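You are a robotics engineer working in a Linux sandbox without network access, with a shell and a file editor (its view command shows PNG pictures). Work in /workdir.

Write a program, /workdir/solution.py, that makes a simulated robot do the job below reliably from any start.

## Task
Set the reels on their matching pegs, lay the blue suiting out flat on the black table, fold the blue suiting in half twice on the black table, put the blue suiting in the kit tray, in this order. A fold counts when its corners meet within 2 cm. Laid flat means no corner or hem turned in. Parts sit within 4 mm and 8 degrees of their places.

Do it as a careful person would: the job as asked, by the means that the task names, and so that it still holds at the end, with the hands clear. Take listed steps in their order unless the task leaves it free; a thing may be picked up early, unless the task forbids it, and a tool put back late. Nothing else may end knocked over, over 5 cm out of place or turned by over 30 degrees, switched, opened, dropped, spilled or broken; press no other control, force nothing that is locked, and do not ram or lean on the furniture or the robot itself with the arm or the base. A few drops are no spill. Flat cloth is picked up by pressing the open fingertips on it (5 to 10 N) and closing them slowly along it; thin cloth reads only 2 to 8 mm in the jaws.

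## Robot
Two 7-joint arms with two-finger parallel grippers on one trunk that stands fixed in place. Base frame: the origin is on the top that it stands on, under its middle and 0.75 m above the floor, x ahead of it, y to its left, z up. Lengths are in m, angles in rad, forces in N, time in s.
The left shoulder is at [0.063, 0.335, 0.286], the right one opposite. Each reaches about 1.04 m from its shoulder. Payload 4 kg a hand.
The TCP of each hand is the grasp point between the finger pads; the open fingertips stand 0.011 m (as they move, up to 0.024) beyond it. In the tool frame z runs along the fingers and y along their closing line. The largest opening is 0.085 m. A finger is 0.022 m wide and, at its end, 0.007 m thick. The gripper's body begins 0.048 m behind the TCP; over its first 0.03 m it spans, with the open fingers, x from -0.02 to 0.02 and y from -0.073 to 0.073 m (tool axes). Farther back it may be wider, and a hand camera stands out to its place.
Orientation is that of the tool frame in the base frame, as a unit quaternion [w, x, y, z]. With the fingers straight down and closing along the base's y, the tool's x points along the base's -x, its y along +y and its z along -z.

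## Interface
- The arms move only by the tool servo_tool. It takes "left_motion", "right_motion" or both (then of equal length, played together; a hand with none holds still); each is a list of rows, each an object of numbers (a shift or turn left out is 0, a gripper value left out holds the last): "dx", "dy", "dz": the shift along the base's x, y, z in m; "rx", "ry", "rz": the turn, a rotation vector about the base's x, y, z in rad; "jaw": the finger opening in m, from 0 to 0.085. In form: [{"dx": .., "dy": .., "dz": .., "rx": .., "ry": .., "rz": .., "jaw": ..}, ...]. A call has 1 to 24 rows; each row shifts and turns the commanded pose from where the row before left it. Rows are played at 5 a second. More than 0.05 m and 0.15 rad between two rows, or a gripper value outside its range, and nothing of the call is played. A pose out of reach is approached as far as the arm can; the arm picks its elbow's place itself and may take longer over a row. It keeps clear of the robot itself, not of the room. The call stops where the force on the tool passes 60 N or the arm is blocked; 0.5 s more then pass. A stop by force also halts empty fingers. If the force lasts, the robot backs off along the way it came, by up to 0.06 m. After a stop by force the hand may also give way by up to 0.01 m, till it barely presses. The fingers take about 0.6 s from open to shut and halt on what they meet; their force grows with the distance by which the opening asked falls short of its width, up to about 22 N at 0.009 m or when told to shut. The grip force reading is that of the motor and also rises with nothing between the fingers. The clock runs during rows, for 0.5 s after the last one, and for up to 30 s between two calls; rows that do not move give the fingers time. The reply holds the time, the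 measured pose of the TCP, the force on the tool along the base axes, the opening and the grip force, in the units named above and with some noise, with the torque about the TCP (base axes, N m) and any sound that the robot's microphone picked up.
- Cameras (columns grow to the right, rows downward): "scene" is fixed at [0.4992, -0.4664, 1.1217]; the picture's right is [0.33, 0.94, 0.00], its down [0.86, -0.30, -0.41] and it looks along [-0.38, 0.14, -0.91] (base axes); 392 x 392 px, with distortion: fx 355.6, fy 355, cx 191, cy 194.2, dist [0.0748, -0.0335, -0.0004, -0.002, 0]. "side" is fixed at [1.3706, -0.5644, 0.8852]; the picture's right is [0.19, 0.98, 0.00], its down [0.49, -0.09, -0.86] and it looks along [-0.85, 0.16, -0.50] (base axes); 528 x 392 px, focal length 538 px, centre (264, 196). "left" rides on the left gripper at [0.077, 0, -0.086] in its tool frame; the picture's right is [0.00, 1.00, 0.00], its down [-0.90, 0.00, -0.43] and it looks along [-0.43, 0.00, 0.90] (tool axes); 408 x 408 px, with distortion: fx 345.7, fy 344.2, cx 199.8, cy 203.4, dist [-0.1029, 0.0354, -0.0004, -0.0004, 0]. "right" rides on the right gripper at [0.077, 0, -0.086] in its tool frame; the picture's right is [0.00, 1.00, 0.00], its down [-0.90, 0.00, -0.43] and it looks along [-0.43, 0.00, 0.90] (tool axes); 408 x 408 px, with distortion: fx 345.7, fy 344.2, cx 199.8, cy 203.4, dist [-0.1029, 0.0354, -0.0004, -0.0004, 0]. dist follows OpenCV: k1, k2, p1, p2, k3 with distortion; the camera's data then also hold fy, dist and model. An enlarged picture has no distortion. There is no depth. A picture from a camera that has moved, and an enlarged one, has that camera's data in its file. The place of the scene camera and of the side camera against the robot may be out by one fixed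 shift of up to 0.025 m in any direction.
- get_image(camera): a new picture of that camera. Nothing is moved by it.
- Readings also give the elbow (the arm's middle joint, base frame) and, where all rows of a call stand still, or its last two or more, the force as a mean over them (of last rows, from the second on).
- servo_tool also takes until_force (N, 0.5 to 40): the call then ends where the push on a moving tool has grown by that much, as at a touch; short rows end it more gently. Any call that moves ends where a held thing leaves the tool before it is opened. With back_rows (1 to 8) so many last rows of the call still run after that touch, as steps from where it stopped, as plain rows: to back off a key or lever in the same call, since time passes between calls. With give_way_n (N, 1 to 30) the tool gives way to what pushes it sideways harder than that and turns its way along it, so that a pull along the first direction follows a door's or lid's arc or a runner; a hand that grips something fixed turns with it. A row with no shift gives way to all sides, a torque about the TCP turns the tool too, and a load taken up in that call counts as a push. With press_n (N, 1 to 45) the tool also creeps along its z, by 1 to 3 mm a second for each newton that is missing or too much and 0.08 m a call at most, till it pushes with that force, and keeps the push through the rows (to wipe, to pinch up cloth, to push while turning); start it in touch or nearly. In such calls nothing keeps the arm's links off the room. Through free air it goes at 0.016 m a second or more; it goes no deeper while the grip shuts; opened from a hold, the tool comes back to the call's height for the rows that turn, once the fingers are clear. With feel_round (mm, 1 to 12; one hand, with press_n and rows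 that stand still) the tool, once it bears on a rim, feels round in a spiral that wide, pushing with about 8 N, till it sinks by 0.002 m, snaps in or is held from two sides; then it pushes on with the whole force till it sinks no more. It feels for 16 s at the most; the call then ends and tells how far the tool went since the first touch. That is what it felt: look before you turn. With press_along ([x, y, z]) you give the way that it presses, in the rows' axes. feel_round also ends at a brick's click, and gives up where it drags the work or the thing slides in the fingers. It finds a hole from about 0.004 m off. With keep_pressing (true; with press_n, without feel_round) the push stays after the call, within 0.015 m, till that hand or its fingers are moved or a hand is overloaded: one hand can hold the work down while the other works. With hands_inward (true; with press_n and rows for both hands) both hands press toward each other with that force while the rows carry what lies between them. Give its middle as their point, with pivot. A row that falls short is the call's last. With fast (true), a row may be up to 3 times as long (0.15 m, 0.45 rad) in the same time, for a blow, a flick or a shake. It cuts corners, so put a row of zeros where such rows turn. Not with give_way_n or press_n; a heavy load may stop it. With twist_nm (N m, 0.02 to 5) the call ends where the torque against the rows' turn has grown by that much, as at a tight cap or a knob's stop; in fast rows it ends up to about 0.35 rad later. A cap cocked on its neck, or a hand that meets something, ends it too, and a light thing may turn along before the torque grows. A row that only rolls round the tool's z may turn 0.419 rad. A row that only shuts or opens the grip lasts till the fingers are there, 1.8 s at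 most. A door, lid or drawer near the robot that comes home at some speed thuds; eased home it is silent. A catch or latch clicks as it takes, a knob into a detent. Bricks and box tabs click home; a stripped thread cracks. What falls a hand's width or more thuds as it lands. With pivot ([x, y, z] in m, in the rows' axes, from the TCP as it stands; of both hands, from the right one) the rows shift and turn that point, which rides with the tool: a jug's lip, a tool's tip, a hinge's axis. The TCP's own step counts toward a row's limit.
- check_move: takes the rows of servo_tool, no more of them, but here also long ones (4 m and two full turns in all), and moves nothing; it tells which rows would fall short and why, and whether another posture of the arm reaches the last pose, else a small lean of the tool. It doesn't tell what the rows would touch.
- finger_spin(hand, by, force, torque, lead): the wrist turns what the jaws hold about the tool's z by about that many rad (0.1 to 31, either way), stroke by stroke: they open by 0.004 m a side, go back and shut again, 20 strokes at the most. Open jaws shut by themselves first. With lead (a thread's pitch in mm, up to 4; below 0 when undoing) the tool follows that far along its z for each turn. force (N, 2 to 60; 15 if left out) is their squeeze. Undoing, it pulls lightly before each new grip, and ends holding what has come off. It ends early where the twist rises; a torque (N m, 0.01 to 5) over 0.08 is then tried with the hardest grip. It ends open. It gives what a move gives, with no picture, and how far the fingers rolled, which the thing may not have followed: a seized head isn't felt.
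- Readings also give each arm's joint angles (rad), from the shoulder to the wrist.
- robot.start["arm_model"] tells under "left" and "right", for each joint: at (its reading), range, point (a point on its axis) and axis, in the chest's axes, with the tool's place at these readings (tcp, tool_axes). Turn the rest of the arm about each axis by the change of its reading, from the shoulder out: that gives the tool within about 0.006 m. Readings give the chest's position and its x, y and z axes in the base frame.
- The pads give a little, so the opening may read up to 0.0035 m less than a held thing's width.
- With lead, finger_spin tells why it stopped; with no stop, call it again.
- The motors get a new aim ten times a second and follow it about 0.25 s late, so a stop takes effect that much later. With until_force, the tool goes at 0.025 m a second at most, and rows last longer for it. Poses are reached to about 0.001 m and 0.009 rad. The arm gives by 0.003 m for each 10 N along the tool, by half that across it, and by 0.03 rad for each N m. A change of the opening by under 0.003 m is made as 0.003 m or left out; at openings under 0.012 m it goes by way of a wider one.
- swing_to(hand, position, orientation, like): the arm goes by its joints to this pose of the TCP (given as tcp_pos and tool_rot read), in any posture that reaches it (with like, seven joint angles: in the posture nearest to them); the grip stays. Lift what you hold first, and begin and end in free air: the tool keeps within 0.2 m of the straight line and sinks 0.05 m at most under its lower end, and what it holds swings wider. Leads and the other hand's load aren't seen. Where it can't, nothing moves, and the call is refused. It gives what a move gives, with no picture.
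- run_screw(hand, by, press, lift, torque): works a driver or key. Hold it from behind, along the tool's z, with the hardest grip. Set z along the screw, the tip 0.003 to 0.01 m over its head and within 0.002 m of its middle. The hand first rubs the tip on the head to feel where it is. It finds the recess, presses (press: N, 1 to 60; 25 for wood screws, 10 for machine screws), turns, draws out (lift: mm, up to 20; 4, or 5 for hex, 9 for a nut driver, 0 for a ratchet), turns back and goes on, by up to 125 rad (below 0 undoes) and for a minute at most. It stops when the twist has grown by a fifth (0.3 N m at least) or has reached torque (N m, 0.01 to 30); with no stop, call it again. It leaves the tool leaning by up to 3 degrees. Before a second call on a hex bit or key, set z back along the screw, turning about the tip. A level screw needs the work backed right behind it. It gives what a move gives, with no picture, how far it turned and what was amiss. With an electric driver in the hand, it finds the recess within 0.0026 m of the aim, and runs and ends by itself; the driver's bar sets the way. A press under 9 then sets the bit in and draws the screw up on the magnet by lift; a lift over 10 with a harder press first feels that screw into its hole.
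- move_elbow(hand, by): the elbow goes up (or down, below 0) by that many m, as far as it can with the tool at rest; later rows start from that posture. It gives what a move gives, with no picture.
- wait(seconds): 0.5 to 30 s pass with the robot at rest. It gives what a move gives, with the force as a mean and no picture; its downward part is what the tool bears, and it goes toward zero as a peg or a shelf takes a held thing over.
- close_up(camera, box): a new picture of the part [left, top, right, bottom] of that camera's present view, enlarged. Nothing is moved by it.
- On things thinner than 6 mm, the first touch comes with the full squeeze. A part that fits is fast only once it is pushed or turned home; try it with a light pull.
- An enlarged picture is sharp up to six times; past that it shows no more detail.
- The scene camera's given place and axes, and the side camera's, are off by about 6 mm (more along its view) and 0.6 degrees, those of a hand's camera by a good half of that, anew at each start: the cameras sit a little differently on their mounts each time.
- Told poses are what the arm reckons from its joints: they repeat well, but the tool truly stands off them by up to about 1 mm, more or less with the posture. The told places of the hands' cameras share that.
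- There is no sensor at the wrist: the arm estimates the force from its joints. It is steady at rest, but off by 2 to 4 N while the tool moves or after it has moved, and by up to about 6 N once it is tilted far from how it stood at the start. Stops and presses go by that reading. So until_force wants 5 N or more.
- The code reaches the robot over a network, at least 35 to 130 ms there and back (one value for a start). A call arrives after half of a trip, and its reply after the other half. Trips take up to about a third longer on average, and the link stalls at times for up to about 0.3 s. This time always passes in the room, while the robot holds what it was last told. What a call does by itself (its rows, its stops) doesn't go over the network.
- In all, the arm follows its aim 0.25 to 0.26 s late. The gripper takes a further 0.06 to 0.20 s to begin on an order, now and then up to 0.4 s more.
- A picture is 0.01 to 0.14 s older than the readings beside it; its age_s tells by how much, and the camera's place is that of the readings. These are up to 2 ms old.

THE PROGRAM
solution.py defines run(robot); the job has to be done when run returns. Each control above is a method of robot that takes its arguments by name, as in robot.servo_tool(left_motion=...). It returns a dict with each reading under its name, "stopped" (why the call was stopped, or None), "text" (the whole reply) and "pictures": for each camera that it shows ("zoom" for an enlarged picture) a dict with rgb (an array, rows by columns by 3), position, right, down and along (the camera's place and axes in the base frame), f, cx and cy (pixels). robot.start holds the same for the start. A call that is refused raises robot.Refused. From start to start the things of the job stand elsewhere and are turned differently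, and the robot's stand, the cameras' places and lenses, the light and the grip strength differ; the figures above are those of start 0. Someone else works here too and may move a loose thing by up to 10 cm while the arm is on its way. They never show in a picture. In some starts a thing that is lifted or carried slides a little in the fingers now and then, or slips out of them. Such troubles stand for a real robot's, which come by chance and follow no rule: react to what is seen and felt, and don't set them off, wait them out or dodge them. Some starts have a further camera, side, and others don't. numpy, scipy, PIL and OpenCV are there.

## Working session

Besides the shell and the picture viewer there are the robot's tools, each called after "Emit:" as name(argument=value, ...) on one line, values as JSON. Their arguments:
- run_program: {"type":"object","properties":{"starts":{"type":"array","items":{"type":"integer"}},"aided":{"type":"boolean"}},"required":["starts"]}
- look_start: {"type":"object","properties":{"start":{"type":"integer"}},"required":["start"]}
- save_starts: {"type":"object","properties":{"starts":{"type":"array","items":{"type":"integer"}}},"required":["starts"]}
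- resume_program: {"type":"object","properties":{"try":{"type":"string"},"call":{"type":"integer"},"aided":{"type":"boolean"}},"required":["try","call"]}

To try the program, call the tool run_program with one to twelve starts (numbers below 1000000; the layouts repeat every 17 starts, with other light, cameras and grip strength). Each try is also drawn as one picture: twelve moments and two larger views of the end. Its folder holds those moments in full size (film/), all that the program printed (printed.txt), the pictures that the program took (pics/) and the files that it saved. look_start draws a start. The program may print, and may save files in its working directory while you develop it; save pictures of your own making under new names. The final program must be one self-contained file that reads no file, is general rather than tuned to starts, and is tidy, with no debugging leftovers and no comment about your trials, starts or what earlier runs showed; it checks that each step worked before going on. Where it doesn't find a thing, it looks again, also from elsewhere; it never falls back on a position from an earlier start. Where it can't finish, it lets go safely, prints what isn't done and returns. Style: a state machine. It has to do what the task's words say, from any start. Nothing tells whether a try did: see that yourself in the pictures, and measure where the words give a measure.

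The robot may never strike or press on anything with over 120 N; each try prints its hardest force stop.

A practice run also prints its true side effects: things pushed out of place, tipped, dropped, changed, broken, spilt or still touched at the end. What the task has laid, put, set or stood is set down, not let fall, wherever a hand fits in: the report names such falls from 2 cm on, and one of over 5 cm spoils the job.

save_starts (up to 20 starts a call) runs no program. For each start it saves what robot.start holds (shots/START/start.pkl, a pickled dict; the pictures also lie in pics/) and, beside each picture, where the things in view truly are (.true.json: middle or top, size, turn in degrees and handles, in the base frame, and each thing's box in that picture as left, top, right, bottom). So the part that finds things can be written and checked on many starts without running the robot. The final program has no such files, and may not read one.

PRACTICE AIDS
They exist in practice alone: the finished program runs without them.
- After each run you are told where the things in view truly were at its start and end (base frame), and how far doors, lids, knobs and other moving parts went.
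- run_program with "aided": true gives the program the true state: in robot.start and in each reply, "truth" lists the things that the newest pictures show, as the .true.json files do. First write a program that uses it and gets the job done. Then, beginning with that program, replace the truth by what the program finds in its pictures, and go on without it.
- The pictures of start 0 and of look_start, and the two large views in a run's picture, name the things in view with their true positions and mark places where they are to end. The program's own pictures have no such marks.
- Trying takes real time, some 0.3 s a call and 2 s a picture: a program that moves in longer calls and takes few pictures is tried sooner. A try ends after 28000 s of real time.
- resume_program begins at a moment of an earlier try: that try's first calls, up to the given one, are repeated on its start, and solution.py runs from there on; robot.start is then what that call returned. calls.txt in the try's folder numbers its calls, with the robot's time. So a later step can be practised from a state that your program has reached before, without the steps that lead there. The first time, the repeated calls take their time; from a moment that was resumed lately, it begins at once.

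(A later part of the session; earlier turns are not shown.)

```bash
cd /workdir && cat src/40_cloth_vision.py src/80_fold.py src/85_stow.py src/90_job.py
```

```text
# ---------------------------------------------------------------- seeing the cloth

SPACING = 0.002  # between the points of an outline


def blueness(rgb):
    return (rgb[..., 2] - rgb[..., 0]) / (rgb[..., 2] + rgb[..., 0] + 16.0)


def cloth_mask(view):
    """The cloth's silhouette, or None. Colour ratios keep shadows out of it."""
    blue = blueness(blur(view.rgb, 0.9))
    smooth = blur(blue, 4)
    if view.seen.mean() < 0.1:
        return None
    ground, peak = np.percentile(smooth[view.seen], [35, 99])
    if peak - ground < 0.12:
        return None
    core = largest(opened((smooth > (ground + peak) / 2) & view.seen, 4))
    if core.sum() * view.step ** 2 < 0.004:
        return None
    around = grown(core, 25) & ~grown(core, 10) & view.seen
    ground = np.median(smooth[around]) if around.any() else ground
    level = ground + 0.45 * (np.percentile(blue[core], 60) - ground)
    mask = opened(closed((blue > level) & grown(core, 30) & view.seen, 3), 1)
    mask = ndimage.binary_fill_holes(largest(mask))
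    # Chalk on the table shines through the cloth: bridge the bites that it takes out of the edge.
    red = cv2.medianBlur(view.rgb[..., 0].astype(np.uint8), 7)
    backdrop = cv2.morphologyEx(red, cv2.MORPH_OPEN, np.ones((81, 81), np.uint8))
    chalk = opened((red > 1.6 * backdrop.astype(float) + 12) & (blur(blue, 2) < level), 3)
    patches, count = ndimage.label(grown(chalk, 14))
    for k in range(1, count + 1):
        patch = patches == k
        if (patch & mask).sum() > 100 and patch.sum() * view.step ** 2 < 0.014:
            hull = cv2.convexHull(cv2.findNonZero((patch & mask).astype(np.uint8)))
            mask = cv2.fillConvexPoly(mask.astype(np.uint8), hull, 1) > 0
    return ndimage.binary_fill_holes(mask)


class Cloth:
    """The cloth as seen from above: its outline (anticlockwise), and where that is hem or corner."""

    def __init__(self, view, mask):
        self.view, self.mask = view, mask
        self.area = mask.sum() * view.step ** 2
        self.centre = view.points(ndimage.center_of_mass(mask))
        self.cut_off = bool((mask & ~ndimage.binary_erosion(view.seen, iterations=4)).any())
        self.depth = (ndimage.distance_transform_edt(mask) - ndimage.distance_transform_edt(~mask)) * view.step
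        self.outline = self.trace()
        self.stripes = self.stripe_field()
        self.hem, self.corner, self.tips = self.read_outline()

    def trace(self):
        contours, _ = cv2.findContours(self.mask.astype(np.uint8), cv2.RETR_EXTERNAL, cv2.CHAIN_APPROX_NONE)
        line = self.view.points(max(contours, key=len)[:, 0, ::-1])
        line = ndimage.gaussian_filter1d(line, 1.5, axis=0, mode="wrap")
        if cv2.contourArea(line.astype(np.float32), oriented=True) < 0:
            line = line[::-1]
        line = np.vstack([line, line[:1]])
        run = np.r_[0, np.cumsum(np.linalg.norm(np.diff(line, axis=0), axis=1))]
        at = np.arange(0, run[-1], SPACING)
        return np.stack([np.interp(at, run, line[:, 0]), np.interp(at, run, line[:, 1])], 1)

    def stripe_field(self):
        """The stripes' direction as a complex number of twice its angle."""
        light = np.log(blur(self.view.rgb[..., :2].mean(-1), 0.8) + 8)
        gx, gy = np.gradient(light)
        square = -(gx + 1j * gy) ** 2 * (self.depth > 0.003)
        return (blur(square.real, 5) + 1j * blur(square.imag, 5)) / (blur(np.abs(square), 5) + 1e-9)

    def read_outline(self):
        """A hem runs along the stripes (+1) or straight across them (-1); two such meet squarely at a corner."""
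        z = self.outline @ [1, 1j]
        along = np.roll(z, -5) - np.roll(z, 5)
        along /= np.abs(along) + 1e-9
        inside = z + 0.008j * along
        stripes = self.view.sample(self.stripes, np.stack([inside.real, inside.imag], 1))
        match = stripes * np.conj(along) ** 2
        match = ndimage.uniform_filter1d(match.real, 5, mode="wrap") + 1j * ndimage.uniform_filter1d(match.imag, 5, mode="wrap")
        skew = np.abs(np.angle(match ** 2)) / 4
        hem = ramp(skew, deg(20), deg(9)) * ramp(np.abs(match), 0.3, 0.6) * np.sign(match.real)
        arms = ndimage.uniform_filter1d(hem, 17, mode="wrap")
        turn = np.angle((np.roll(z, -22) - np.roll(z, -6)) / (np.roll(z, 6) - np.roll(z, 22)))
        corner = np.sqrt(np.maximum(-np.roll(arms, 14) * np.roll(arms, -14), 0)) * ramp(np.abs(turn - math.pi / 2), deg(40), deg(15))
        bend = np.angle((np.roll(z, -10) - z) / (z - np.roll(z, 10)))
        tips = np.flatnonzero((bend == ndimage.maximum_filter1d(bend, 21, mode="wrap")) & (bend > deg(28)))
        return hem, ndimage.maximum_filter1d(corner, 7, mode="wrap"), tips

    def arc(self, i, j):
        """Indices of the outline from i on to j."""
        n = len(self.outline)
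        return np.arange(i, i + (j - i) % n + 1) % n

    def inset(self, points):
        return self.view.sample(self.depth, points)

    def edge_line(self, a, b, first, last, reach):
        """(normal, offset) of the outline where it runs within reach of a-b, from first to last along it."""
        along = unit(b - a)
        s, off = (self.outline - a) @ along, (self.outline - a) @ left_of(along)
        near = (s > first) & (s < last) & (np.abs(off) < reach)
        if near.sum() >= 10:
            vx, vy, px, py = cv2.fitLine((self.outline[near] * 1000).astype(np.float32), cv2.DIST_L1, 0, 0.01, 0.01).ravel()
            a, along = np.array([px, py]) / 1000.0, np.array([vx, vy], float)
        return left_of(along), left_of(along) @ a

    def quad(self):
        """Four corners, anticlockwise, where straight lines laid on the four sides meet."""
        corners = cv2.boxPoints(cv2.minAreaRect((self.outline * 1000).astype(np.float32))) / 1000.0
        corners = corners[np.argsort([bearing(c - corners.mean(0)) for c in corners])].astype(float)
        for reach in (0.03, 0.012, 0.006):
            lines = [self.edge_line(a, b, 0.015, np.linalg.norm(b - a) - 0.015, reach) for a, b in zip(corners, np.roll(corners, -1, 0))]
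            corners = np.array([crossing(m, n) for m, n in zip(lines[-1:] + lines[:-1], lines)])
        return corners

    def sharp_corners(self):
        """The quad's corners, placed by the hems right beside them."""
        quad = self.quad()
        return np.array([crossing(*(self.edge_line(c, quad[(k + side) % 4], 0.008, 0.045, 0.014) for side in (-1, 1))) for k, c in enumerate(quad)])


def crossing(line, other):
    return np.linalg.lstsq([line[0], other[0]], [line[1], other[1]], rcond=None)[0]


def table_edge(view, valid, axis, low, high):
    """Where, between low and high along x (axis 0) or y (1), the dark table ends; or None."""
    light = np.log(blur(view.rgb, 1.0) + 12)
    change = np.linalg.norm(np.gradient(light, axis=axis), axis=-1) * valid
    strength = np.percentile(change, 80, axis=1 - axis)
    ticks = view.origin[axis] + np.arange(len(strength)) * view.step
    strength[(ticks < low) | (ticks > high)] = 0
    return ticks[np.argmax(strength)] if strength.max() > 0.07 else None


def hem_corner(picture, guess, side, droop):
    """The front corner on one side (+1 is left) of the cloth, near a guess; or None. Its y is read
    behind the length that droops."""
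    view = TopView(picture, guess, 0.1)
    blue = ndimage.grey_closing(blueness(blur(view.rgb, 0.7)), 5)
    if view.seen.mean() < 0.2:
        return None
    ground, peak = np.percentile(blue[view.seen], [20, 95])
    mask = largest(opened((blue > (ground + peak) / 2) & view.seen, 2))
    if peak - ground < 0.12 or mask.sum() < 250:
        return None
    out, aside = view.x[mask], view.y[mask] * side
    tip = np.argmax(out + aside)
    beside, behind = np.abs(aside - aside[tip] + 0.012) < 0.006, np.abs(out - out[tip] + 0.012 + droop) < 0.006
    if not (beside.any() and behind.any()):
        return None
    corner = np.array([out[beside].max(), side * aside[behind].max()])
    return corner if abs(corner[1] - guess[1]) < 0.035 else None


def sides_of(corners):
    return np.linalg.norm(np.roll(corners, -1, 0) - corners, axis=1)


def rim_of(corners):
    return np.concatenate([np.linspace(a, b, 40) for a, b in zip(corners, np.roll(corners, -1, 0))])


def shape_faults(cloth, corners):
    """How far the silhouette strays from four straight sides, and how far those are from square."""
    missing = -cloth.inset(rim_of(corners)).min()
    outside = max(((a - cloth.outline) @ left_of(unit(b - a))).max() for a, b in zip(corners, np.roll(corners, -1, 0)))
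    diagonals = np.linalg.norm(corners[:2] - corners[2:], axis=1)
    return missing, outside, abs(diagonals[0] - diagonals[1])



# ---------------------------------------------------------------- folding

FOLDED = 0.146  # what a side measures when it is folded in half
OVERHANG = 0.023  # a hem is drawn this far over the table's edge, so that the jaws get it by its faces
PIN_LAG = {"left": 0.005, "right": 0.0}  # by how much the cloth falls behind a fingertip that draws it; a leaning one rolls
HEM_LINE = -0.42  # the y of the cloth's left side at that time
FROM_CORNER = 0.02
INWARD = {"left": -1, "right": 1}  # along y, from each hand's corner
SLANT = {"left": (deg(64), deg(19)), "right": (deg(27), deg(18))}  # the wrist's bearing and rise from the hem
HEM_POSTURE = {"left": [0.85, 1.1, 0.0, 1.0, -1.5, 0.8, 1.1], "right": [-0.3, 0.9, 0.0, 1.4, 0.6, 1.5, -1.2]}

# Stations of a hand: how far out its lower pad is, how high, by how many degrees it is raised, and the opening.
UNDER_HEM = [(0.032, 0.03, 20, 0.054), (0.03, -0.032, 0, 0.054), (0.004, -0.032, 0, 0.054)]
SCOOP = [(0.004, -0.022, 0, 0.046), (0.007, -0.016, 0, 0.04), (0.01, -0.011, 0, 0.034), (0.01, -0.007, 0, 0.029), (0.008, -0.004, 0, 0.024),
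         (0.006, -0.002, 0, 0.019), (0.006, -0.001, 0, 0.013), (0.006, 0.0, 0, 0.007), *[(0.006, 0.0, 0, 0.0)] * 3]


def squared_up(corners):
    """A quad's corners, anticlockwise from the rear one on the right."""
    return np.roll(corners, -np.argmin(corners.sum(1)), axis=0)


def hem_pose(hand, tip, raised, jaw=0.0, turn=0.0):
    """The pose with one jaw over the other and the lower pad's inmost corner at tip. It is raised about the hem."""
    swing, rise = SLANT[hand]
    axes = Rotation.from_euler("yz", [-raised, turn]).as_matrix() @ tool_axes(pose((0, 0), 0, swing + math.pi / 2, 0, math.pi / 2 - rise))
    yaw, tilt, roll = Rotation.from_matrix(axes @ FINGERS_DOWN).as_euler("ZYX")
    return np.r_[tip + axes @ [0.011, jaw / 2, -finger_reach(jaw)], nearest_turn(yaw, deg(120)), tilt, roll]


class FoldStates:
    """A fold: both hands take the front hem, let the cloth hang, draw it back onto the table till only
    the other hem stands over the edge, look where that lies, and bring their own hem down on it."""

    def follow(self, places, stations, step=0.025, turn=0.0):
        """Takes the hands through stations, which are reckoned from {hand: place}."""
        stations = [(*station, 0.0)[:4] for station in stations]
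        ways = {h: [hem_pose(h, np.r_[xy + out * heading(turn), z], deg(raised), jaw, turn) for out, z, raised, jaw in stations] for h, xy in places.items()}
        self.rig.move(ways, step, jaw=[station[3] for station in stations])

    def gauge_camera(self):
        """A second look, from the far side, tells how the right camera sits on its hand."""
        rig = self.rig
        other = self.view_cloth(self.cloth_at, 0.46, deg(175))
        if other is None or np.linalg.norm(other.centre - self.cloth.centre) > 0.025:
            return self.judge_spread
        sightings = [[(c.view.picture, np.r_[corner, 0.0]) for corner in squared_up(c.sharp_corners())] for c in (self.cloth, other)]
        mount = fit_mount(list(zip(*sightings)))
        rig.mount["right"] = rig.mount["right"] + mount
        self.corners = np.mean([[on_level(remounted(p, mount), project(p, c), 0.0) for p, c in s] for s in sightings], axis=0)
        self.table.fronts = [self.table.edge]
        for cloth in (self.cloth, other):
            view = TopView(remounted(cloth.view.picture, mount), cloth.centre, 0.52)
            self.table.note(view, cloth_mask(view))
        truth('flat', self.corners); say('  edge', r3(self.table.fronts, 4), rig.now['time'])
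        return self.push_out

    def push_out(self):
        """Both hands pin the front corners and draw them out over the table's edge."""
        rig, front = self.rig, dict(zip(HANDS, self.corners[[2, 1]]))
        width, along = np.linalg.norm(front["left"] - front["right"]), unit(front["left"] - front["right"])
        self.hem = {"left": np.array([self.table.edge + OVERHANG, HEM_LINE]), "right": np.array([self.table.edge + OVERHANG, HEM_LINE - width])}
        spots = {h: front[h] + 0.02 * INWARD[h] * along + 0.045 * left_of(along) for h in HANDS}
        goals = {h: self.hem[h] + [PIN_LAG[h] - 0.045, 0.02 * INWARD[h]] for h in HANDS}
        leans = {"left": deg(31), "right": deg(-10)}
        rig.pin({h: pose(spots[h], 0, bearing(along), leans[h]) for h in HANDS}, force=6.0)
        rig.slide({h: goals[h] - spots[h] for h in HANDS}, deg(90) - bearing(along), force=6.0)
        rig.rise(HANDS, 0.13)
        truth('pushed')
        return self.take_hem

    def see_hem(self, out):
        """{hand: where it sees its corner} of a hem that lies about that far out over the table's edge."""
        self.follow(self.places, [(out - 0.044, 0.042, 42)], 0.02)
        self.rig.tag = 'hem'
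        corners = {h: hem_corner(self.rig.picture(h), [self.table.edge + out, self.hem[h][1]], -INWARD[h], max(out, 0)) for h in self.places}
        self.rig.tag = ''
        say('  hem', {h: None if c is None else r3(c * 1000, 0) for h, c in corners.items()})
        shifts = [corner - self.hem[h] for h, corner in corners.items() if corner is not None]
        if not shifts:
            raise Trouble("no corner shows at the table's edge")
        return {h: self.hem[h] + shifts[0] if corner is None else corner for h, corner in corners.items()}

    def clamp_hem(self, inset):
        """Scoops up the overhanging hem and shuts the jaws on it, that far from its corners."""
        rig, edge = self.rig, self.table.edge
        self.places = {h: np.array([edge, corner[1] + INWARD[h] * FROM_CORNER]) for h, corner in self.hem.items()}
        for hand, place in self.places.items():
            rig.swing(hand, hem_pose(hand, np.r_[place, 0.12], deg(35)), HEM_POSTURE[hand])
        self.hem = self.see_hem(OVERHANG)
        if max(abs(corner[0] - edge - OVERHANG) for corner in self.hem.values()) > 0.011:
            raise Trouble("the hem doesn't stand over the edge as it should")
        self.places = {h: np.array([edge, corner[1] + INWARD[h] * inset]) for h, corner in self.hem.items()}
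        self.follow(self.places, UNDER_HEM)
        truth('open')
        self.follow(self.places, SCOOP)
        truth('gripped'); say('  gaps', [rig.gap(h) for h in self.hem], [rig.now[h + '_ft_force'] for h in self.hem], rig.now['time'])
        if min(map(rig.gap, self.hem)) < ONE_PLY:
            raise Trouble("the jaws missed the hem")

    def take_hem(self):
        self.clamp_hem(FROM_CORNER)
        return self.double_over

    def double_over(self):
        rig, places = self.rig, self.places
        first = places["left"][1] - places["right"][1] > 0.2
        self.follow(places, [(0.008, 0.03, 12), (-0.04, 0.15, 28), (-0.03, 0.29, 28), (0.035, 0.29, 28)], 0.035)
        truth('hang')
        self.follow(places, [(0.035, 0.18, 28), (-0.055, 0.17, 28)])
        back, height = -0.195 if first else -0.186, 0.142
        for _ in range(3):
            self.follow(places, [(back, height, 28), (-0.142, 0.135, 28)], 0.018)
            truth('back')
            below = self.see_hem(-0.012)
            truth('look')
            self.follow(places, [(-0.12, 0.115, 28)])
            excess = max(corner[0] for corner in below.values()) - self.table.edge
            if excess < 0.009:
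                break
            height += 0.6 * excess
        asides = np.array([below[h][1] - self.hem[h][1] for h in HANDS])
        aside = asides.mean() - np.clip(asides.mean(), -0.002, 0.002)  # that much may be the sight's error
        slack = np.clip(0.002 + (asides[0] - asides[1]) / 4, 0.0, 0.005)  # of each half of the held hem
        bite = {h: np.clip(self.hem[h][0] - self.table.edge - 0.002, 0.01, 0.02) for h in HANDS}
        above = {h: np.array([below[h][0] - bite[h], places[h][1] + aside - INWARD[h] * slack]) for h in HANDS}
        raised = 25 + 8 * ramp(self.table.edge - below["left"][0], 0.005, 0.025)  # keeps the knuckles off the table
        self.follow(above, [(-0.1, 0.115, 28), (-0.045, 0.062, 28), (-0.012, 0.028, raised), (0.0, 0.01, raised)], 0.014)
        truth('laid'); say('  aside', r3(aside), rig.now['time'], [rig.now[h + '_ft_force'] for h in HANDS])
        self.fallback = self.judge_strip if first else self.judge_packet
        self.follow(above, [(0.0, 0.011, raised, 0.007), *[(0.0, 0.011, raised, 0.015)] * 2, (0.035, 0.016, raised, 0.015), (0.04, 0.06, raised, 0.015)], 0.012)
        truth('left')
        self.cloth_at = np.mean(list(above.values()), axis=0) - [0.055, 0]
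        return self.fallback

    def judge_strip(self):
        self.cloth = cloth = self.see_cloth(0.42)
        if self.needs_drawing_in(cloth, 0.01):
            return self.draw_in
        self.corners = corners = squared_up(cloth.sharp_corners())
        truth('strip', corners)
        sides, faults = sides_of(corners), shape_faults(cloth, cloth.quad())
        say('  strip', r3(sides), r3(faults), r3(cloth.area / SIDE ** 2))
        widths, lengths = np.sort(sides).reshape(2, 2)
        if np.abs(widths - FOLDED).max() > 0.011 or lengths.min() < 0.28 or max(faults[:2]) > 0.012:
            return self.pull_open
        along = corners[1] + corners[2] - corners[0] - corners[3]
        placed = sides[0] > sides[1] and abs(bearing(along)) < deg(12) and np.linalg.norm(corners.mean(0) - self.strip_place()) < 0.03
        return self.push_out if placed else self.turn_strip

    def strip_place(self):
        return np.array([self.table.edge - 0.175, HEM_LINE - 0.105])

    def turn_strip(self):
        """Turns the strip's end to the table's edge. Pinned across the end that has the longer way, it doesn't buckle."""
        rig, corners = self.rig, self.corners
        along = nearest_turn(bearing(max(corners - np.roll(corners, 1, 0), key=np.linalg.norm)), deg(45), math.pi)
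        self.cloth_at = self.strip_place()
        start, end = corners.mean(0) - 0.128 * heading(along), self.cloth_at - 0.128 * heading(0)
        rig.pin({"right": pose(start, 0, along, deg(25))}, 0.085)
        rig.slide({"right": end - start}, -along)
        rig.rise(["right"], 0.08)
        return self.judge_strip

    def is_packet(self, cloth):
        corners = squared_up(cloth.quad())
        sides, faults = sides_of(corners), shape_faults(cloth, corners)
        truth('packet', corners)
        say('  packet', r3(sides), r3(faults), r3(cloth.area / SIDE ** 2), 't', self.rig.now['time'])
        return np.abs(sides - FOLDED).max() < 0.011 and max(faults[:2]) < 0.012

    def judge_packet(self):
        self.fallback = self.judge_packet
        self.cloth = cloth = self.see_cloth(0.3)
        if cloth.centre[1] > TRAY_SIDE:
            return self.judge_tray
        if self.needs_drawing_in(cloth, 0.0):
            return self.draw_in
        if not self.is_packet(cloth):
            return self.pull_open
        self.done, self.after_reels = 2, self.take_packet
        return self.survey_tray


# ---------------------------------------------------------------- into the tray

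RIGHT_PARK = pose((0.3, -0.6), 0.25, deg(90))
PACKET_HOLD = 0.068  # from the packet's open corner, along its hems


class StowStates:
    """The right hand takes the packet by its four hems and lays it in the tray."""

    def take_packet(self):
        rig, corners = self.rig, squared_up(self.cloth.quad())
        self.fallback = self.judge_packet
        self.stand_by(LEFT_PARK)
        along = unit(corners[2] - corners[1])
        spot = corners[1:3].mean(0) + 0.04 * left_of(along)
        self.hem = {"right": np.array([self.table.edge + OVERHANG, spot[1] - FOLDED / 2])}
        rig.pin({"right": pose(spot, 0, nearest_turn(bearing(along) + math.pi / 2, math.pi, math.pi))}, 0.085)
        rig.slide({"right": [self.table.edge + OVERHANG - 0.04 - spot[0], 0.0]}, deg(90) - bearing(along))
        rig.rise(["right"], 0.13)
        truth('pushed')
        self.clamp_hem(PACKET_HOLD)
        return self.lay_packet

    def lay_packet(self):
        rig, tray, place = self.rig, self.tray, self.places["right"]
        turn = nearest_turn(bearing(tray.out), 0.0, math.pi / 2)
        bed = {"right": tray.bed + (PACKET_HOLD - FOLDED / 2) * left_of(heading(turn)) - 0.005 * heading(turn)}
        self.follow(self.places, [(0.006, 0.035, 15), (-0.035, 0.1, 35), (-0.085, 0.15, 45), (-0.095, 0.22, 45)])
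        truth('hang')
        self.cloth_at = tray.bed
        self.follow({"right": np.array([place[0], -0.3])}, [(-0.095, 0.22, 45)], 0.035)
        self.follow(bed, [(-0.05, 0.22, 45), (-0.082, 0.17, 45)], 0.03, turn)
        truth('carried')
        self.follow(bed, [(-0.082, 0.14, 45), (-0.05, 0.118, 45), (0.0, 0.078, 42), (0.04, 0.036, 35), (0.056, 0.017, 30)], 0.014, turn)
        truth('laid'); say('  force', rig.now['right_ft_force'])
        self.follow(bed, [(0.056, 0.018, 30, 0.009), *[(0.056, 0.018, 30, 0.018)] * 2, (0.08, 0.03, 30, 0.018), (0.09, 0.09, 30, 0.018)], 0.012, turn)
        truth('left')
        return self.judge_tray

    def judge_tray(self):
        self.fallback = self.judge_tray
        self.cloth = cloth = self.see_cloth(0.34)
        truth('tray'); say('  in tray', r3(self.tray.local(cloth.quad())), r3(cloth.centre - self.tray.bed))
        if cloth.centre[1] < TRAY_SIDE:
            return self.judge_packet
        if not (self.is_packet(cloth) and self.tray.floor_at(cloth.centre) and self.tray.room(cloth.outline).min() > 0):
            return self.pull_open
        self.done, self.after_reels = 3, self.park
        self.rig.travel({"right": RIGHT_PARK}, height=0.25, strict=False)
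        return self.survey_tray

    def park(self):
        self.stand_by(LEFT_PARK)


# ---------------------------------------------------------------- the job

CLOTH_STEPS = ["lay the suiting flat", "fold it twice", "put it in the tray"]
MOST_VISITS = 40  # of any one state
MOST_TROUBLES = 8  # of any one kind
TIME_LIMIT = 3000.0


class Job(ReelStates, FlatStates, FoldStates, StowStates):
    """Each state is a method that does one step, checks it and returns the next state."""

    def __init__(self, robot):
        self.rig, self.history, self.troubles = Rig(robot), [], Counter()
        self.reels_set, self.done = False, 0  # how many of the cloth's steps are done
        self.fallback = self.locate_tray  # where to go on from after trouble
        self.after_reels = self.judge_spread  # and from a look that finds the reels on their pegs
        self.tray = self.discs = self.held = None
        self.reels = {}
        self.table, self.cloth_at = Table(), LOOKOUTS[0]
        self.cloth = self.pair = self.holds = self.corners = self.hem = self.places = None
        self.shares = []  # how far open the cloth lay at each look since it was last pulled open

    def lately(self, state, steps=0):
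        """How often a state came up in so many last steps, or at all."""
        return self.history[-steps:].count(state)

    def worth_going_on(self):
        return (max(Counter(self.history).values(), default=0) < MOST_VISITS and max(self.troubles.values(), default=0) < MOST_TROUBLES
                and self.rig.now["time"] < TIME_LIMIT)

    def run(self):
        state = self.fallback
        while state is not None and self.worth_going_on():
            self.history.append(state.__name__)
            try:
                state = state()
            except Trouble as trouble:
                print(f"{state.__name__}: {trouble}")
                say(f"{state.__name__}: {trouble}", self.rig.now['time']); truth('trouble')
                self.troubles[str(trouble)] += 1
                state = self.recover
        if state is not None:
            with suppress(Trouble):
                self.recover()
        left = ["set the reels on their pegs"] * (not self.reels_set) + CLOTH_STEPS[self.done:]
        print("not done: " + "; ".join(left) if left else "done")

    def recover(self):
        """Sets down what the hands hold and takes them clear."""
        rig = self.rig
        if self.held:
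            self.put_reel_back()
        poses = {h: rig.pose(h) for h in HANDS}
        on_edge = [h for h, p in poses.items() if abs(p[5]) > deg(40)]  # one jaw over the other
        holding = [h for h in HANDS if ONE_PLY < rig.gap(h) < 0.012]
        if any(poses[h][2] > 0.06 or poses[h][0] > 0.34 and h not in on_edge for h in holding):
            with suppress(Trouble):
                self.set_cloth_down(holding)
        rig.play({h: [{"jaw": max(min(rig.gap(h), 0.085), 0.016 if h in on_edge else 0.028)}] for h in HANDS})
        if on_edge:
            with suppress(Trouble):
                rig.shift(on_edge, [0.04, 0, 0.004], rows=3)
        rig.rise(HANDS, 0.1)
        return self.fallback

    def set_cloth_down(self, hands):
        """Carries hanging cloth back over the table and lays it there."""
        ways = {}
        for hand in hands:
            p = self.rig.pose(hand)
            y = min(p[1], {"left": -0.46, "right": -0.56}[hand])
            ways[hand] = [np.r_[place, p[3:]] for place in ((*p[:2], max(p[2], 0.28)), (0.28, y, 0.28), (0.17, y, 0.26), (0.3, y, 0.045))]
            self.cloth_at = np.array([0.22, y - 0.05])
        self.rig.move(ways, step=0.03, strict=False)


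def run(robot):
    Job(robot).run()
```

```bash
cd /workdir && cat src/50_tray_vision.py src/60_reels.py; cat dev/hook.py dev/x3.py dev/x20.py dev/b.sh dev/seq.sh
```

```text
# ---------------------------------------------------------------- seeing the tray, its pegs and the reels

TRAY_SIZE = np.array([0.29, 0.23])  # toward the row of pegs, and along it
TRAY_RIM, TRAY_FLOOR, BED_SIZE = 0.022, 0.005, 0.22
PEG_ROW, PEG_PITCH, PEG_COUNT = 0.111, 0.055, 4  # the row lies that far from the tray's middle
DISC_RADIUS = 0.024  # the coloured disc under each peg
REEL_RADIUS, REEL_HEIGHT, BORE_RADIUS = 0.0175, 0.052, 0.0035
REEL_TOP = TRAY_FLOOR + REEL_HEIGHT


def shades(rgb):
    return np.log(np.asarray(rgb, np.float32) + 10)


def tint(rgb):
    """Colour without brightness."""
    s = shades(rgb)
    return np.stack([s[..., 0] - s[..., 1], s[..., 2] - s[..., 1]], -1)


def band_mean(image, mask):
    return cv2.filter2D(image, -1, mask.astype(np.float32) / mask.sum(), borderType=cv2.BORDER_REPLICATE)


class Tray:
    """The tray's middle, and the way from there to its row of pegs."""

    def __init__(self, centre, angle):
        self.centre, self.out = np.asarray(centre, float), heading(angle)
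        self.along = left_of(self.out)

    def place(self, out, along):
        return self.centre + np.multiply.outer(out, self.out) + np.multiply.outer(along, self.along)

    def local(self, points):
        return (np.asarray(points) - self.centre) @ np.array([self.out, self.along]).T

    def floor_at(self, point):
        return TRAY_FLOOR if (np.abs(self.local(point)) < TRAY_SIZE / 2).all() else 0.0

    def room(self, points):
        """How far points lie from the walls and the reels, be it in the free compartment or outside."""
        local = self.local(points)
        return np.maximum((np.abs(local) - TRAY_SIZE / 2).max(-1), BED_SIZE / 2 - np.abs(local - self.local(self.bed)).max(-1))

    @property
    def bed(self):
        """The middle of the compartment that is free for the cloth."""
        return self.place(-0.03, 0.0)

    @property
    def pegs(self):
        return self.place(PEG_ROW, (np.arange(PEG_COUNT) - (PEG_COUNT - 1) / 2) * PEG_PITCH)

    def fitted(self, numbers, points):
        """The tray moved so that the pegs of these numbers stand at these points."""
        old, new = self.pegs[numbers] @ [1, 1j], np.asarray(points) @ [1, 1j]
        turn = np.exp(1j * np.angle(np.vdot(old - old.mean(), new - new.mean()) + 1e-12))
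        centre = new.mean() + (self.centre @ [1, 1j] - old.mean()) * turn
        return Tray([centre.real, centre.imag], bearing(self.out) + np.angle(turn))


def find_tray(picture, near, size):
    """Looks for the tray's light rim on the dark table; its coloured end is the one with the pegs."""
    view = TopView(picture, near, size, TRAY_RIM, 0.003)
    light = np.where(view.seen, shades(view.rgb).mean(-1), np.median(shades(view.rgb)[view.seen]))
    warm = np.where(view.seen, np.clip(tint(view.rgb) @ [1, -1], -0.2, 0.6), 0)
    woody = (np.minimum(light, np.percentile(light, 85)) + warm).astype(np.float32)
    x, y = np.mgrid[-68:69, -68:69] * view.step
    best = (0.45, None, None)
    for angle in np.arange(0, math.pi, deg(2)):
        c, s = heading(angle)
        beyond = np.maximum(np.abs(c * x + s * y) - TRAY_SIZE[0] / 2, np.abs(c * y - s * x) - TRAY_SIZE[1] / 2)
        kernel = np.clip(-beyond / view.step, -1, 1) * (np.abs(beyond) < 0.007)
        kernel = np.where(kernel > 0, kernel / kernel[kernel > 0].sum(), -kernel / kernel[kernel < 0].sum())
        score = cv2.filter2D(woody, -1, kernel.astype(np.float32), borderType=cv2.BORDER_REPLICATE)
        if score.max() > best[0]:
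            best = (score.max(), view.points(np.unravel_index(score.argmax(), score.shape)), angle)
    if best[1] is None:
        return None
    return max((Tray(best[1], best[2] + turn) for turn in (0, math.pi)), key=lambda t: np.ptp(disc_tints(picture, t), axis=0).sum())


def colours_at(picture, points):
    """The colours that a picture shows at points; nan outside of it."""
    u, v = np.moveaxis(project(picture, points), -1, 0)
    rgb = np.asarray(picture["rgb"], np.float32)
    return np.stack([ndimage.map_coordinates(rgb[..., k], [v, u], order=1, cval=np.nan) for k in range(3)], -1)


def lifted(points, z):
    return np.concatenate([points, np.broadcast_to(z, points.shape[:-1])[..., None]], -1)


def spokes(count):
    return np.array([heading(a) for a in np.arange(count) * 2 * math.pi / count])


def disc_tints(picture, tray):
    """The discs' colours, taken near their rims, which stay in sight around a reel."""
    ring = tray.pegs[:, None] + (DISC_RADIUS - 0.003) * spokes(32)
    return np.ma.masked_invalid(tint(colours_at(picture, lifted(ring, TRAY_FLOOR)))).mean(1).filled(0.0)


def fit_circle(picture, centre, radius, z, slack):
    """The centre of a level circle within slack of a guess, or None if too little of its rim shows."""
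    rays, step = spokes(72), 0.0002
    ticks = np.arange(-slack, slack + step / 2, step)
    shifts = np.stack(np.meshgrid(ticks, ticks), -1).reshape(-1, 2)
    for reach in (slack, 0.001):
        offsets = np.arange(-reach - 0.0016, reach + 0.0017, step)
        profile = shades(colours_at(picture, lifted(centre + rays[:, None] * (radius + offsets)[:, None], z)))
        change = np.nan_to_num(ndimage.gaussian_filter(profile, (0.7, 2, 0), order=(0, 1, 0), mode=("wrap", "nearest", "nearest")))
        edge = np.linalg.norm(change - 0.7 * change.mean(-1, keepdims=True), axis=-1)  # shadows count for less
        if reach == slack:
            cells = (shifts @ rays.T - offsets[0]) / step
            votes = ndimage.map_coordinates(np.sqrt(edge), [np.broadcast_to(np.arange(len(rays)), cells.shape), cells], order=1)
            centre = centre + shifts[votes.sum(1).argmax()]
    off = offsets[4:-4][edge[:, 4:-4].argmax(1)]
    on_rim = (np.abs(off - np.median(off)) < 0.0008) & (np.abs(off) < 0.0015)
    model = np.c_[rays, np.ones(len(rays))]
    for _ in range(3):
        if on_rim.mean() < 0.4:
            return None
        fit = np.linalg.lstsq(model[on_rim], off[on_rim], rcond=None)[0]
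        on_rim = np.abs(off - model @ fit) < 0.0006
    return centre + fit[:2]


def find_reels(picture, near, size, z=REEL_TOP, contrast=0.45):
    """The centres of standing reels: light round tops with a dark bore."""
    view = TopView(picture, near, size, z)
    light = blur(shades(view.rgb).mean(-1), 0.8)
    face = np.min([ndimage.shift(light, r / view.step * ray, order=1, mode="nearest") for r in (0.0065, 0.009) for ray in spokes(10)], axis=0)
    score = blur(face - light, 0.8) * view.seen
    patch = np.moveaxis(np.mgrid[-22:23, -22:23], 0, -1) * 0.00025
    radii = (BORE_RADIUS - 0.0015, BORE_RADIUS + 0.0017, REEL_RADIUS - 0.006, REEL_RADIUS - 0.0018, REEL_RADIUS + 0.0018)
    reels = []
    for peak in np.argwhere((score == ndimage.maximum_filter(score, 15)) & (score > contrast / 2)):
        centre, high, low = view.points(peak), face[tuple(peak)], light[tuple(peak)]
        for _ in range(2):
            shade = shades(colours_at(picture, lifted(centre + patch, z))).mean(-1)
            dark = np.nan_to_num(ramp(shade, 0.8 * high + 0.2 * low, 0.5 * (high + low))) * (np.linalg.norm(patch, axis=-1) < 0.0055)
            centre = centre + np.tensordot(dark, patch, 2) / (dark.sum() + 1e-6)
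        bore, lip, top, rim, beyond = (shades(colours_at(picture, lifted(centre + r * spokes(24), z))) for r in radii)
        edge, unevenness = (np.median(np.nan_to_num(np.linalg.norm(rim - other, axis=1))) for other in (beyond, top))
        size = math.sqrt(dark.sum() / math.pi) * 0.00025
        if np.percentile((lip - bore).mean(1), 10) > contrast and edge > max(0.25, 2 * unevenness) and abs(size - BORE_RADIUS) < 0.001:
            reels.append(centre)
    return reels


def thread_tints(picture, reel, reels):
    """Colour samples of the thread, from that part of a reel's side that the camera sees."""
    eye = np.asarray(picture["position"])
    turns = bearing(eye[:2] - reel) + np.linspace(-0.7, 0.7, 9)
    side = np.array([[*(reel + (REEL_RADIUS - 0.002) * heading(a)), z] for a in turns for z in np.linspace(0.014, 0.048, 12)])
    on_top = eye[:2] + (side[:, :2] - eye[:2]) * (REEL_TOP - eye[2]) / (side[:, 2:] - eye[2])
    clear = np.all([np.linalg.norm(on_top - c, axis=1) > REEL_RADIUS + 0.003 for c in reels], axis=0)
    tints = tint(colours_at(picture, side[clear]))
    return tints[np.isfinite(tints).all(1)]


def fit_mount(sightings):
    """How a hand's camera sits on its mount, so that all its sightings of a thing agree.

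    Takes, for each thing, a list of (picture, point at which it shows the thing)."""
    groups = [[(p, project(p, point), point[2]) for p, point in seen] for seen in sightings if len(seen) > 1]

    def misfit(mount):
        places = [np.array([on_level(remounted(p, mount), uv, z) for p, uv, z in group]) for group in groups]
        apart = np.concatenate([(p - p.mean(0)).ravel() / 0.0004 for p in places])
        return np.r_[apart / (1 + apart ** 2) ** 0.25, mount[:3] / 0.003, mount[3:] / deg(0.4)]

    return least_squares(lambda milli: misfit(milli / 1000), np.zeros(6), diff_step=1e-3).x / 1000 if groups else np.zeros(6)


class TraySurvey:
    """What several pictures of one hand's camera tell: its mount, the tray and the standing reels."""

    def __init__(self, pictures, near):
        trays = [find_tray(p, near, 0.6) for p in pictures]
        self.tray = trays[0]
        if self.tray is None or any(t and np.linalg.norm(t.centre - self.tray.centre) > 0.025 for t in trays):
            raise Trouble("the tray isn't where it was")
        discs, reels = [[] for _ in range(PEG_COUNT)], []
        for picture, tray in zip(pictures, trays):
            for k, peg in enumerate(tray.pegs if tray and tray.out @ self.tray.out > 0.9 else []):
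                centre = fit_circle(picture, peg, DISC_RADIUS, TRAY_FLOOR, 0.005)
                discs[k] += [] if centre is None else [(picture, np.r_[centre, TRAY_FLOOR])]
            for centre in find_reels(picture, self.tray.centre, 0.56):
                known = [r for r in reels if np.linalg.norm(r[0][1][:2] - centre) < 0.02]
                reels += [] if known else [[]]
                (known or reels)[-1].append((picture, self.at_true_height(picture, centre)))
        reels = sorted((r for r in reels if len(r) > 1), key=len, reverse=True)[:PEG_COUNT]
        self.mount = fit_mount(reels + discs)
        self.reels = [self.place(r) for r in reels]
        pegs = {k: self.place(d) for k, d in enumerate(discs) if len(d) > 1}
        pegs.update({k: r for k, p in enumerate(self.tray.pegs) for r in self.reels if np.linalg.norm(r - p) < 0.014})
        if len(pegs) < 2:
            raise Trouble("the pegs don't show")
        self.tray = self.tray.fitted(list(pegs), list(pegs.values()))
        pictures = [remounted(p, self.mount) for p in pictures]
        self.disc_tints = disc_tints(pictures[0], self.tray)
        self.threads = [np.concatenate([thread_tints(p, r, self.reels) for p in pictures]) for r in self.reels]

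    def at_true_height(self, picture, centre):
        z = self.tray.floor_at(centre) + REEL_HEIGHT
        return np.r_[on_level(picture, project(picture, [*centre, REEL_TOP]), z), z]

    def place(self, sightings):
        return np.median([on_level(remounted(p, self.mount), project(p, point), point[2]) for p, point in sightings], axis=0)

    def match(self, discs):
        """{peg number: place of the reel of its colour}. Thread is duller than the paint."""
        wanted = 0.4 * np.median(discs, axis=0) + 0.6 * discs
        cost = np.zeros((len(self.reels), PEG_COUNT))
        for k, (reel, thread) in enumerate(zip(self.reels, self.threads)):
            cost[k] = ((np.median(thread, axis=0) - wanted) ** 2).sum(1) if len(thread) >= 15 else 0.0
            cost[k] -= 0.05 * (np.linalg.norm(self.tray.pegs - reel, axis=1) < 0.006)
        return {int(peg): self.reels[k] for k, peg in zip(*linear_sum_assignment(cost))}


# ---------------------------------------------------------------- the reels

REEL_GRIP = REEL_HEIGHT + 0.002  # the TCP stands this high over the foot of a reel that it holds
PEG_TIP = 0.04
REEL_HOLDS = [(180, 0), (210, 0), (210, -10), (240, -12), (150, 0), (210, -18), (120, 0), (90, 0)]  # yaw and tilt, degrees


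def clearance(way, things):
    """How near a broken line comes to any of some places."""
    line = np.concatenate([np.linspace(a[:2], b[:2], 30) for a, b in zip(way, way[1:])])
    return min((np.linalg.norm(line - t, axis=1).min() for t in things), default=1.0)


class ReelStates:
    """The left hand sets the reels on their pegs."""

    def locate_tray(self):
        rig = self.rig
        scene = rig.picture("scene")
        tray = find_tray(scene, [0.15, 0.0], 1.0) if self.lately("locate_tray") == 1 else None
        for y in (0.0, -0.15, 0.15):
            if tray is None:
                rig.travel({"left": rig.camera_pose([0.22, y], 0.55, deg(20))}, height=0.2, strict=False)
                tray = find_tray(rig.picture("left"), [0.22, y], 0.7)
        if tray is None:
            raise Trouble("the tray doesn't show")
        self.tray = tray
        return self.survey_tray

    def survey_tray(self):
        """Looks at the tray from three sides, which also tells how the camera sits on the hand."""
        rig, pictures = self.rig, []
        self.fallback = self.locate_tray
        yaws = sorted(map(deg, (30, 120, 210)), key=lambda yaw: abs(yaw - rig.pose("left")[3]))
        for yaw, z in zip(yaws, (0.31, 0.27, 0.23)):
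            rig.travel({"left": pose(self.tray.centre, z, yaw, 0.22)}, height=0.14, jaw=0.085, strict=False)
            pictures.append(rig.picture("left"))
        survey = TraySurvey(pictures, self.tray.centre)
        rig.mount["left"] = rig.mount["left"] + survey.mount
        self.discs = survey.disc_tints if self.discs is None else self.discs
        self.tray, self.reels = survey.tray, survey.match(self.discs)
        self.fallback, self.reels_set = self.survey_tray, len(self.reels) == PEG_COUNT and not self.loose_reels()
        if len(self.reels) < PEG_COUNT:
            return self.stand_reel_up
        return self.after_reels if self.reels_set else self.take_reel

    def loose_reels(self):
        return [k for k, place in self.reels.items() if np.linalg.norm(place - self.tray.pegs[k]) > 0.004]

    def carry_way(self, k):
        """Where reel k goes: in at its peg from the side of the open floor, or aside if that peg is taken."""
        others = [place for j, place in self.reels.items() if j != k]
        peg = self.tray.pegs[k]
        way = [self.reels[k], peg - 0.045 * self.tray.out, peg]
        if clearance([peg, peg], others) < 0.03:
            way = [self.reels[k], self.free_spot(others)]
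        return way, clearance(way, others) > 2 * REEL_RADIUS + 0.005

    def free_spot(self, others):
        spots = [self.tray.place(a, b) for a in (-0.03, 0.02, -0.08) for b in (0.0, -0.055, 0.055)]
        return max(spots, key=lambda s: min(clearance([s, s], others), 0.09))

    def take_reel(self):
        rig = self.rig
        k = max(self.loose_reels(), key=lambda k: (len(self.carry_way(k)[0]), self.carry_way(k)[1], self.tray.local(self.reels[k])[0]))
        way, low = self.carry_way(k)
        floor = self.tray.floor_at(way[0])
        others = [place for j, place in self.reels.items() if j != k] + list(self.tray.pegs)
        for yaw, tilt in np.radians(REEL_HOLDS):
            fingers = [way[0] + 0.03 * left_of(heading(yaw)) * side for side in (-1, 1)]
            poses = [pose(way[0], z, yaw, tilt) for z in (0.13, floor + REEL_GRIP)] + [pose(way[-1], z, yaw, tilt) for z in (0.12, REEL_GRIP)]
            if min(clearance([f, f], [o for o in others if np.linalg.norm(o - way[0]) > 0.02]) for f in fingers) > 0.024 and rig.reaches({"left": poses}, 0.05):
                break
        else:
            raise Trouble("no hold reaches both the reel and its peg")
        rig.travel({"left": poses[0]}, height=0.13, jaw=0.052)
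        seen = find_reels(rig.picture("left"), way[0], 0.06, floor + REEL_HEIGHT)
        if not seen or np.linalg.norm(seen[0] - way[0]) > 0.005:
            raise Trouble("the reel isn't where it was")
        self.reels[k] = seen[0]
        grip = pose(seen[0], floor + REEL_GRIP, yaw, tilt)
        rig.move({"left": [grip + [0, 0, 0.035, 0, 0, 0]]})
        if rig.move({"left": [grip]}, until_force=10):
            raise Trouble("the fingers met something on the way down to the reel")
        rig.trim("left", grip)
        rig.play({"left": [{"jaw": 0.04}, {"jaw": 0.02}]})
        if abs(rig.gap("left") - 2 * REEL_RADIUS) > 0.006:
            raise Trouble("the jaws didn't shut on the reel")
        at = rig.pose("left")
        foot = np.r_[seen[0], floor] - at[:3]
        foot[:2] -= (foot[:2] @ left_of(heading(yaw))) * left_of(heading(yaw))  # the jaws centre it
        self.held = (k, grip, tool_axes(at).T @ foot, low)
        return self.set_reel

    def set_reel(self):
        rig = self.rig
        k, grip, foot, low = self.held
        way = self.carry_way(k)[0]

        def with_foot_at(xy, z, turned):
            return np.r_[np.r_[xy, z] - tool_axes(turned) @ foot, turned[3:]]

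        height = (PEG_TIP if low else REEL_TOP) + 0.008
        rig.move({"left": [with_foot_at(p, height, grip) for p in way]}, step=0.025)
        picture = rig.picture("left")
        at = rig.pose("left")
        top = at[:3] + tool_axes(at) @ foot + [0, 0, REEL_HEIGHT]
        seen = [s for s in find_reels(picture, top, 0.05, top[2], contrast=0.2) if np.linalg.norm(s - top[:2]) < 0.0045]
        if not seen and self.lately("put_reel_back") < 3:
            raise Trouble("the reel has slid in the fingers")
        aim, across = way[-1], left_of(heading(at[3]))
        disc = fit_circle(picture, aim, DISC_RADIUS, TRAY_FLOOR, 0.003)
        say('in hand', k, [r3((s - top[:2]) * 1000, 1) for s in seen], 'disc', None if disc is None else r3((disc - way[-1]) * 1000, 1), 'gap', rig.gap('left'), 't', rig.now['time'])
        if seen and disc is not None:
            aim = (aim + disc) / 2 + across * (((disc - aim) / 2 - seen[0] + top[:2]) @ across)
        rig.trim("left", with_foot_at(aim, height, at))
        seat = with_foot_at(aim, TRAY_FLOOR + 0.001, at)
        rig.move({"left": [seat]}, step=0.01, until_force=6)
        if rig.pose("left")[2] - seat[2] > 0.015:
            rig.shift(["left"], [0, 0, 0.002])
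            rig.play({"left": [{}]}, press_n=8, press_along=[0, 0, -1], feel_round=5)
            say('  felt', rig.now['text'][:300])
            rig.move({"left": [np.r_[rig.pose("left")[:2], seat[2:]]]}, step=0.01, until_force=8)
        if rig.pose("left")[2] - seat[2] > 0.015:
            raise Trouble("the reel didn't go onto its peg")
        self.leave_reel()
        self.reels[k] = way[-1]
        return self.take_reel if self.loose_reels() else self.survey_tray

    def leave_reel(self):
        self.rig.play({"left": [{"jaw": 0.044}, {"dz": 0.03}, {"dz": 0.04}]})
        self.held = None

    def put_reel_back(self):
        rig, grip = self.rig, self.held[1]
        self.history.append("put_reel_back")
        if rig.gap("left") > 0.028:
            rig.travel({"left": grip + [0, 0, 0.035, 0, 0, 0]}, height=0.13, step=0.025, strict=False)
            rig.move({"left": [grip]}, step=0.01, until_force=6, strict=False)
        self.leave_reel()

    def stand_reel_up(self):
        raise Trouble("a reel is missing")


# ---- dev hook
import pickle, time as _time
LOG, PICS, TRUTH, LENIENT = [], [], {}, False
def r3(v, n=3): return np.round(np.asarray(v, float), n).tolist()
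def say(*a):
    LOG.append(' '.join(str(x) for x in a))
    open('log.txt', 'w').write('\n'.join(LOG) + '\n')
def dump(): pickle.dump(PICS, open('log.pkl', 'wb'))
_init, _call = Rig.__init__, Rig.call
def init(self, robot):
    if 'arm_model' not in robot.start:
        robot.start.update({k: v for k, v in robot.wait(seconds=0.5).items() if k != 'pictures'})
        robot.start['arm_model'] = {'left': {'point': [[0.06, 0.33, -0.1283], [0.0627, 0.3347, 0.0]]}, 'right': {'point': [[0.06, -0.33, -0.1283], [0.0569, -0.3344, 0.0]]}}
        robot.start['pictures'] = {}
    self.ncalls = 0
    for t in robot.start.get('truth') or []: TRUTH[t['name'] + ('_top' if 'top' in t else '')] = t
    _init(self, robot)
def call(self, tool, **kw):
    self.ncalls += 1
    r = _call(self, tool, **kw)
    for t in r.get('truth') or []: TRUTH[t['name'] + ('_top' if 'top' in t else '')] = t
    if tool in ('get_image', 'close_up'):
        PICS.append(dict(cam=kw['camera'], pic=r['pictures'][kw['camera'] if tool == 'get_image' else 'zoom'], truth=r.get('truth'), tag=getattr(self, 'tag', ''), n=self.ncalls,
                         tcp={h: (self.now[h + '_tcp_pos'], self.now[h + '_tool_rot'], self.now[h + '_finger_gap']) for h in HANDS}))
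    return r
Rig.__init__, Rig.call = init, call
def note(kind, **kw):
    if kind == 'cloth':
        c = kw['cloth']; t = TRUTH.get('blue suiting', {})
        say('look %d' % (len(PICS) - 1), 'open', t.get('lies_open'), 'top', t.get('top_z'), np.round(np.array(t.get('own_corners', [])) * 1000).astype(int).tolist())
        PICS[-1]['cloth'] = dict(outline=c.outline, hem=c.hem, corner=c.corner, tips=c.tips, centre=c.centre)
    else:
        PICS[-1].update(kw)
def truth(tag, quad=None):
    t = TRUTH.get('blue suiting')
    if not t: return
    C = np.array(t['own_corners']) * 1000
    d = np.linalg.norm(C[:, None] - C[None], axis=-1)
    extra = ''
    if tag == 'flat':
        m = C[:, :2].mean(0); truth.order = [int(np.argmin(np.linalg.norm(C[:, :2] - q * 1000, axis=1))) for q in quad]
        extra = 'seen-true %s' % np.round(quad * 1000 - C[truth.order, :2]).astype(int).tolist()
    C = C[getattr(truth, 'order', [0, 1, 2, 3])]
    if tag in ('strip', 'laid', 'hang', 'left'): extra = 'R %s L %s' % ((C[1] - C[0]).round().astype(int).tolist(), (C[2] - C[3]).round().astype(int).tolist())
    if d.max() < 90: extra = 'rel %s max %d' % ((C - C.mean(0)).round().astype(int).tolist(), d.max())
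    say('   T', tag, C.round().astype(int).tolist(), 'open', t.get('lies_open'), 'top', t.get('top_z'), extra)
def study(job):
    """extra looks at the open corner of a packet"""
    rig = job.rig
    if job.cloth is None: return
    c = squared_up(job.cloth.quad())
    yaw = rig.pose('right')[3]
    try:
        rig.tag = 'study'
        rig.close_up('right', [*c[1], 0.004], 0.16)
        rig.travel({'right': pose(c[1] + [0.05, -0.03], 0.15, deg(160), 0.0)}, height=0.15, strict=False)
        rig.close_up('right', [*c[1], 0.004], 0.12)
    except Trouble as t: say('study', t)
    rig.tag = ''
def run(robot):
    global TIME_LIMIT
    TIME_LIMIT = 680
    job = Job(robot)
    try: job.run()
    finally:
        say(dict(Counter(job.history)), job.rig.now['time'])
        dump()
def run(robot):
    job = Job(robot); rig = job.rig; job.table.fronts = [0.3796] * 3; job.cloth_at = np.array([0.22, -0.58]); job.tray = Tray([0.22, -0.07], deg(90))
    job.history = ['spread']; job.shares = [0.85]; job.reels_set = True; job.fallback = job.judge_spread
    global TIME_LIMIT
    TIME_LIMIT = rig.now['time'] + 260
    job.gauge_camera = None
    try: job.run()
    finally: dump()
#!/bin/bash
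# usage: b.sh [extra files]  -> solution.py = src/* + extras
cd /workdir; cat src/*.py "$@" > solution.py; python -m py_compile solution.py && wc -l solution.py
#!/bin/bash
# usage: seq.sh run : one line per start of what happened
for d in /workdir/runs/$1_*; do echo -n "${d##*start}: "; awk '/^look/{o=$4} /  quad/{printf "%s ", o} /  pull/{printf "P "} /  swivel/{printf "SW "} /  draw in/{printf "D "} /FLAT/{printf "FLAT "} /  spread/{printf ($6=="True"||$7=="True")?"W ":"s "} /^[a-z_]+: /{printf "<%s> ",substr($0,1,44)} /T strip/{if(!k){match($0,/R \[.*/); printf "%s ", substr($0,RSTART)}; k=1} /T flat/{k=0} /T packet/{printf "pk%s ",$NF} END{printf "t=%s",$NF}' $d/log.txt | tr -d ','; echo; done
```

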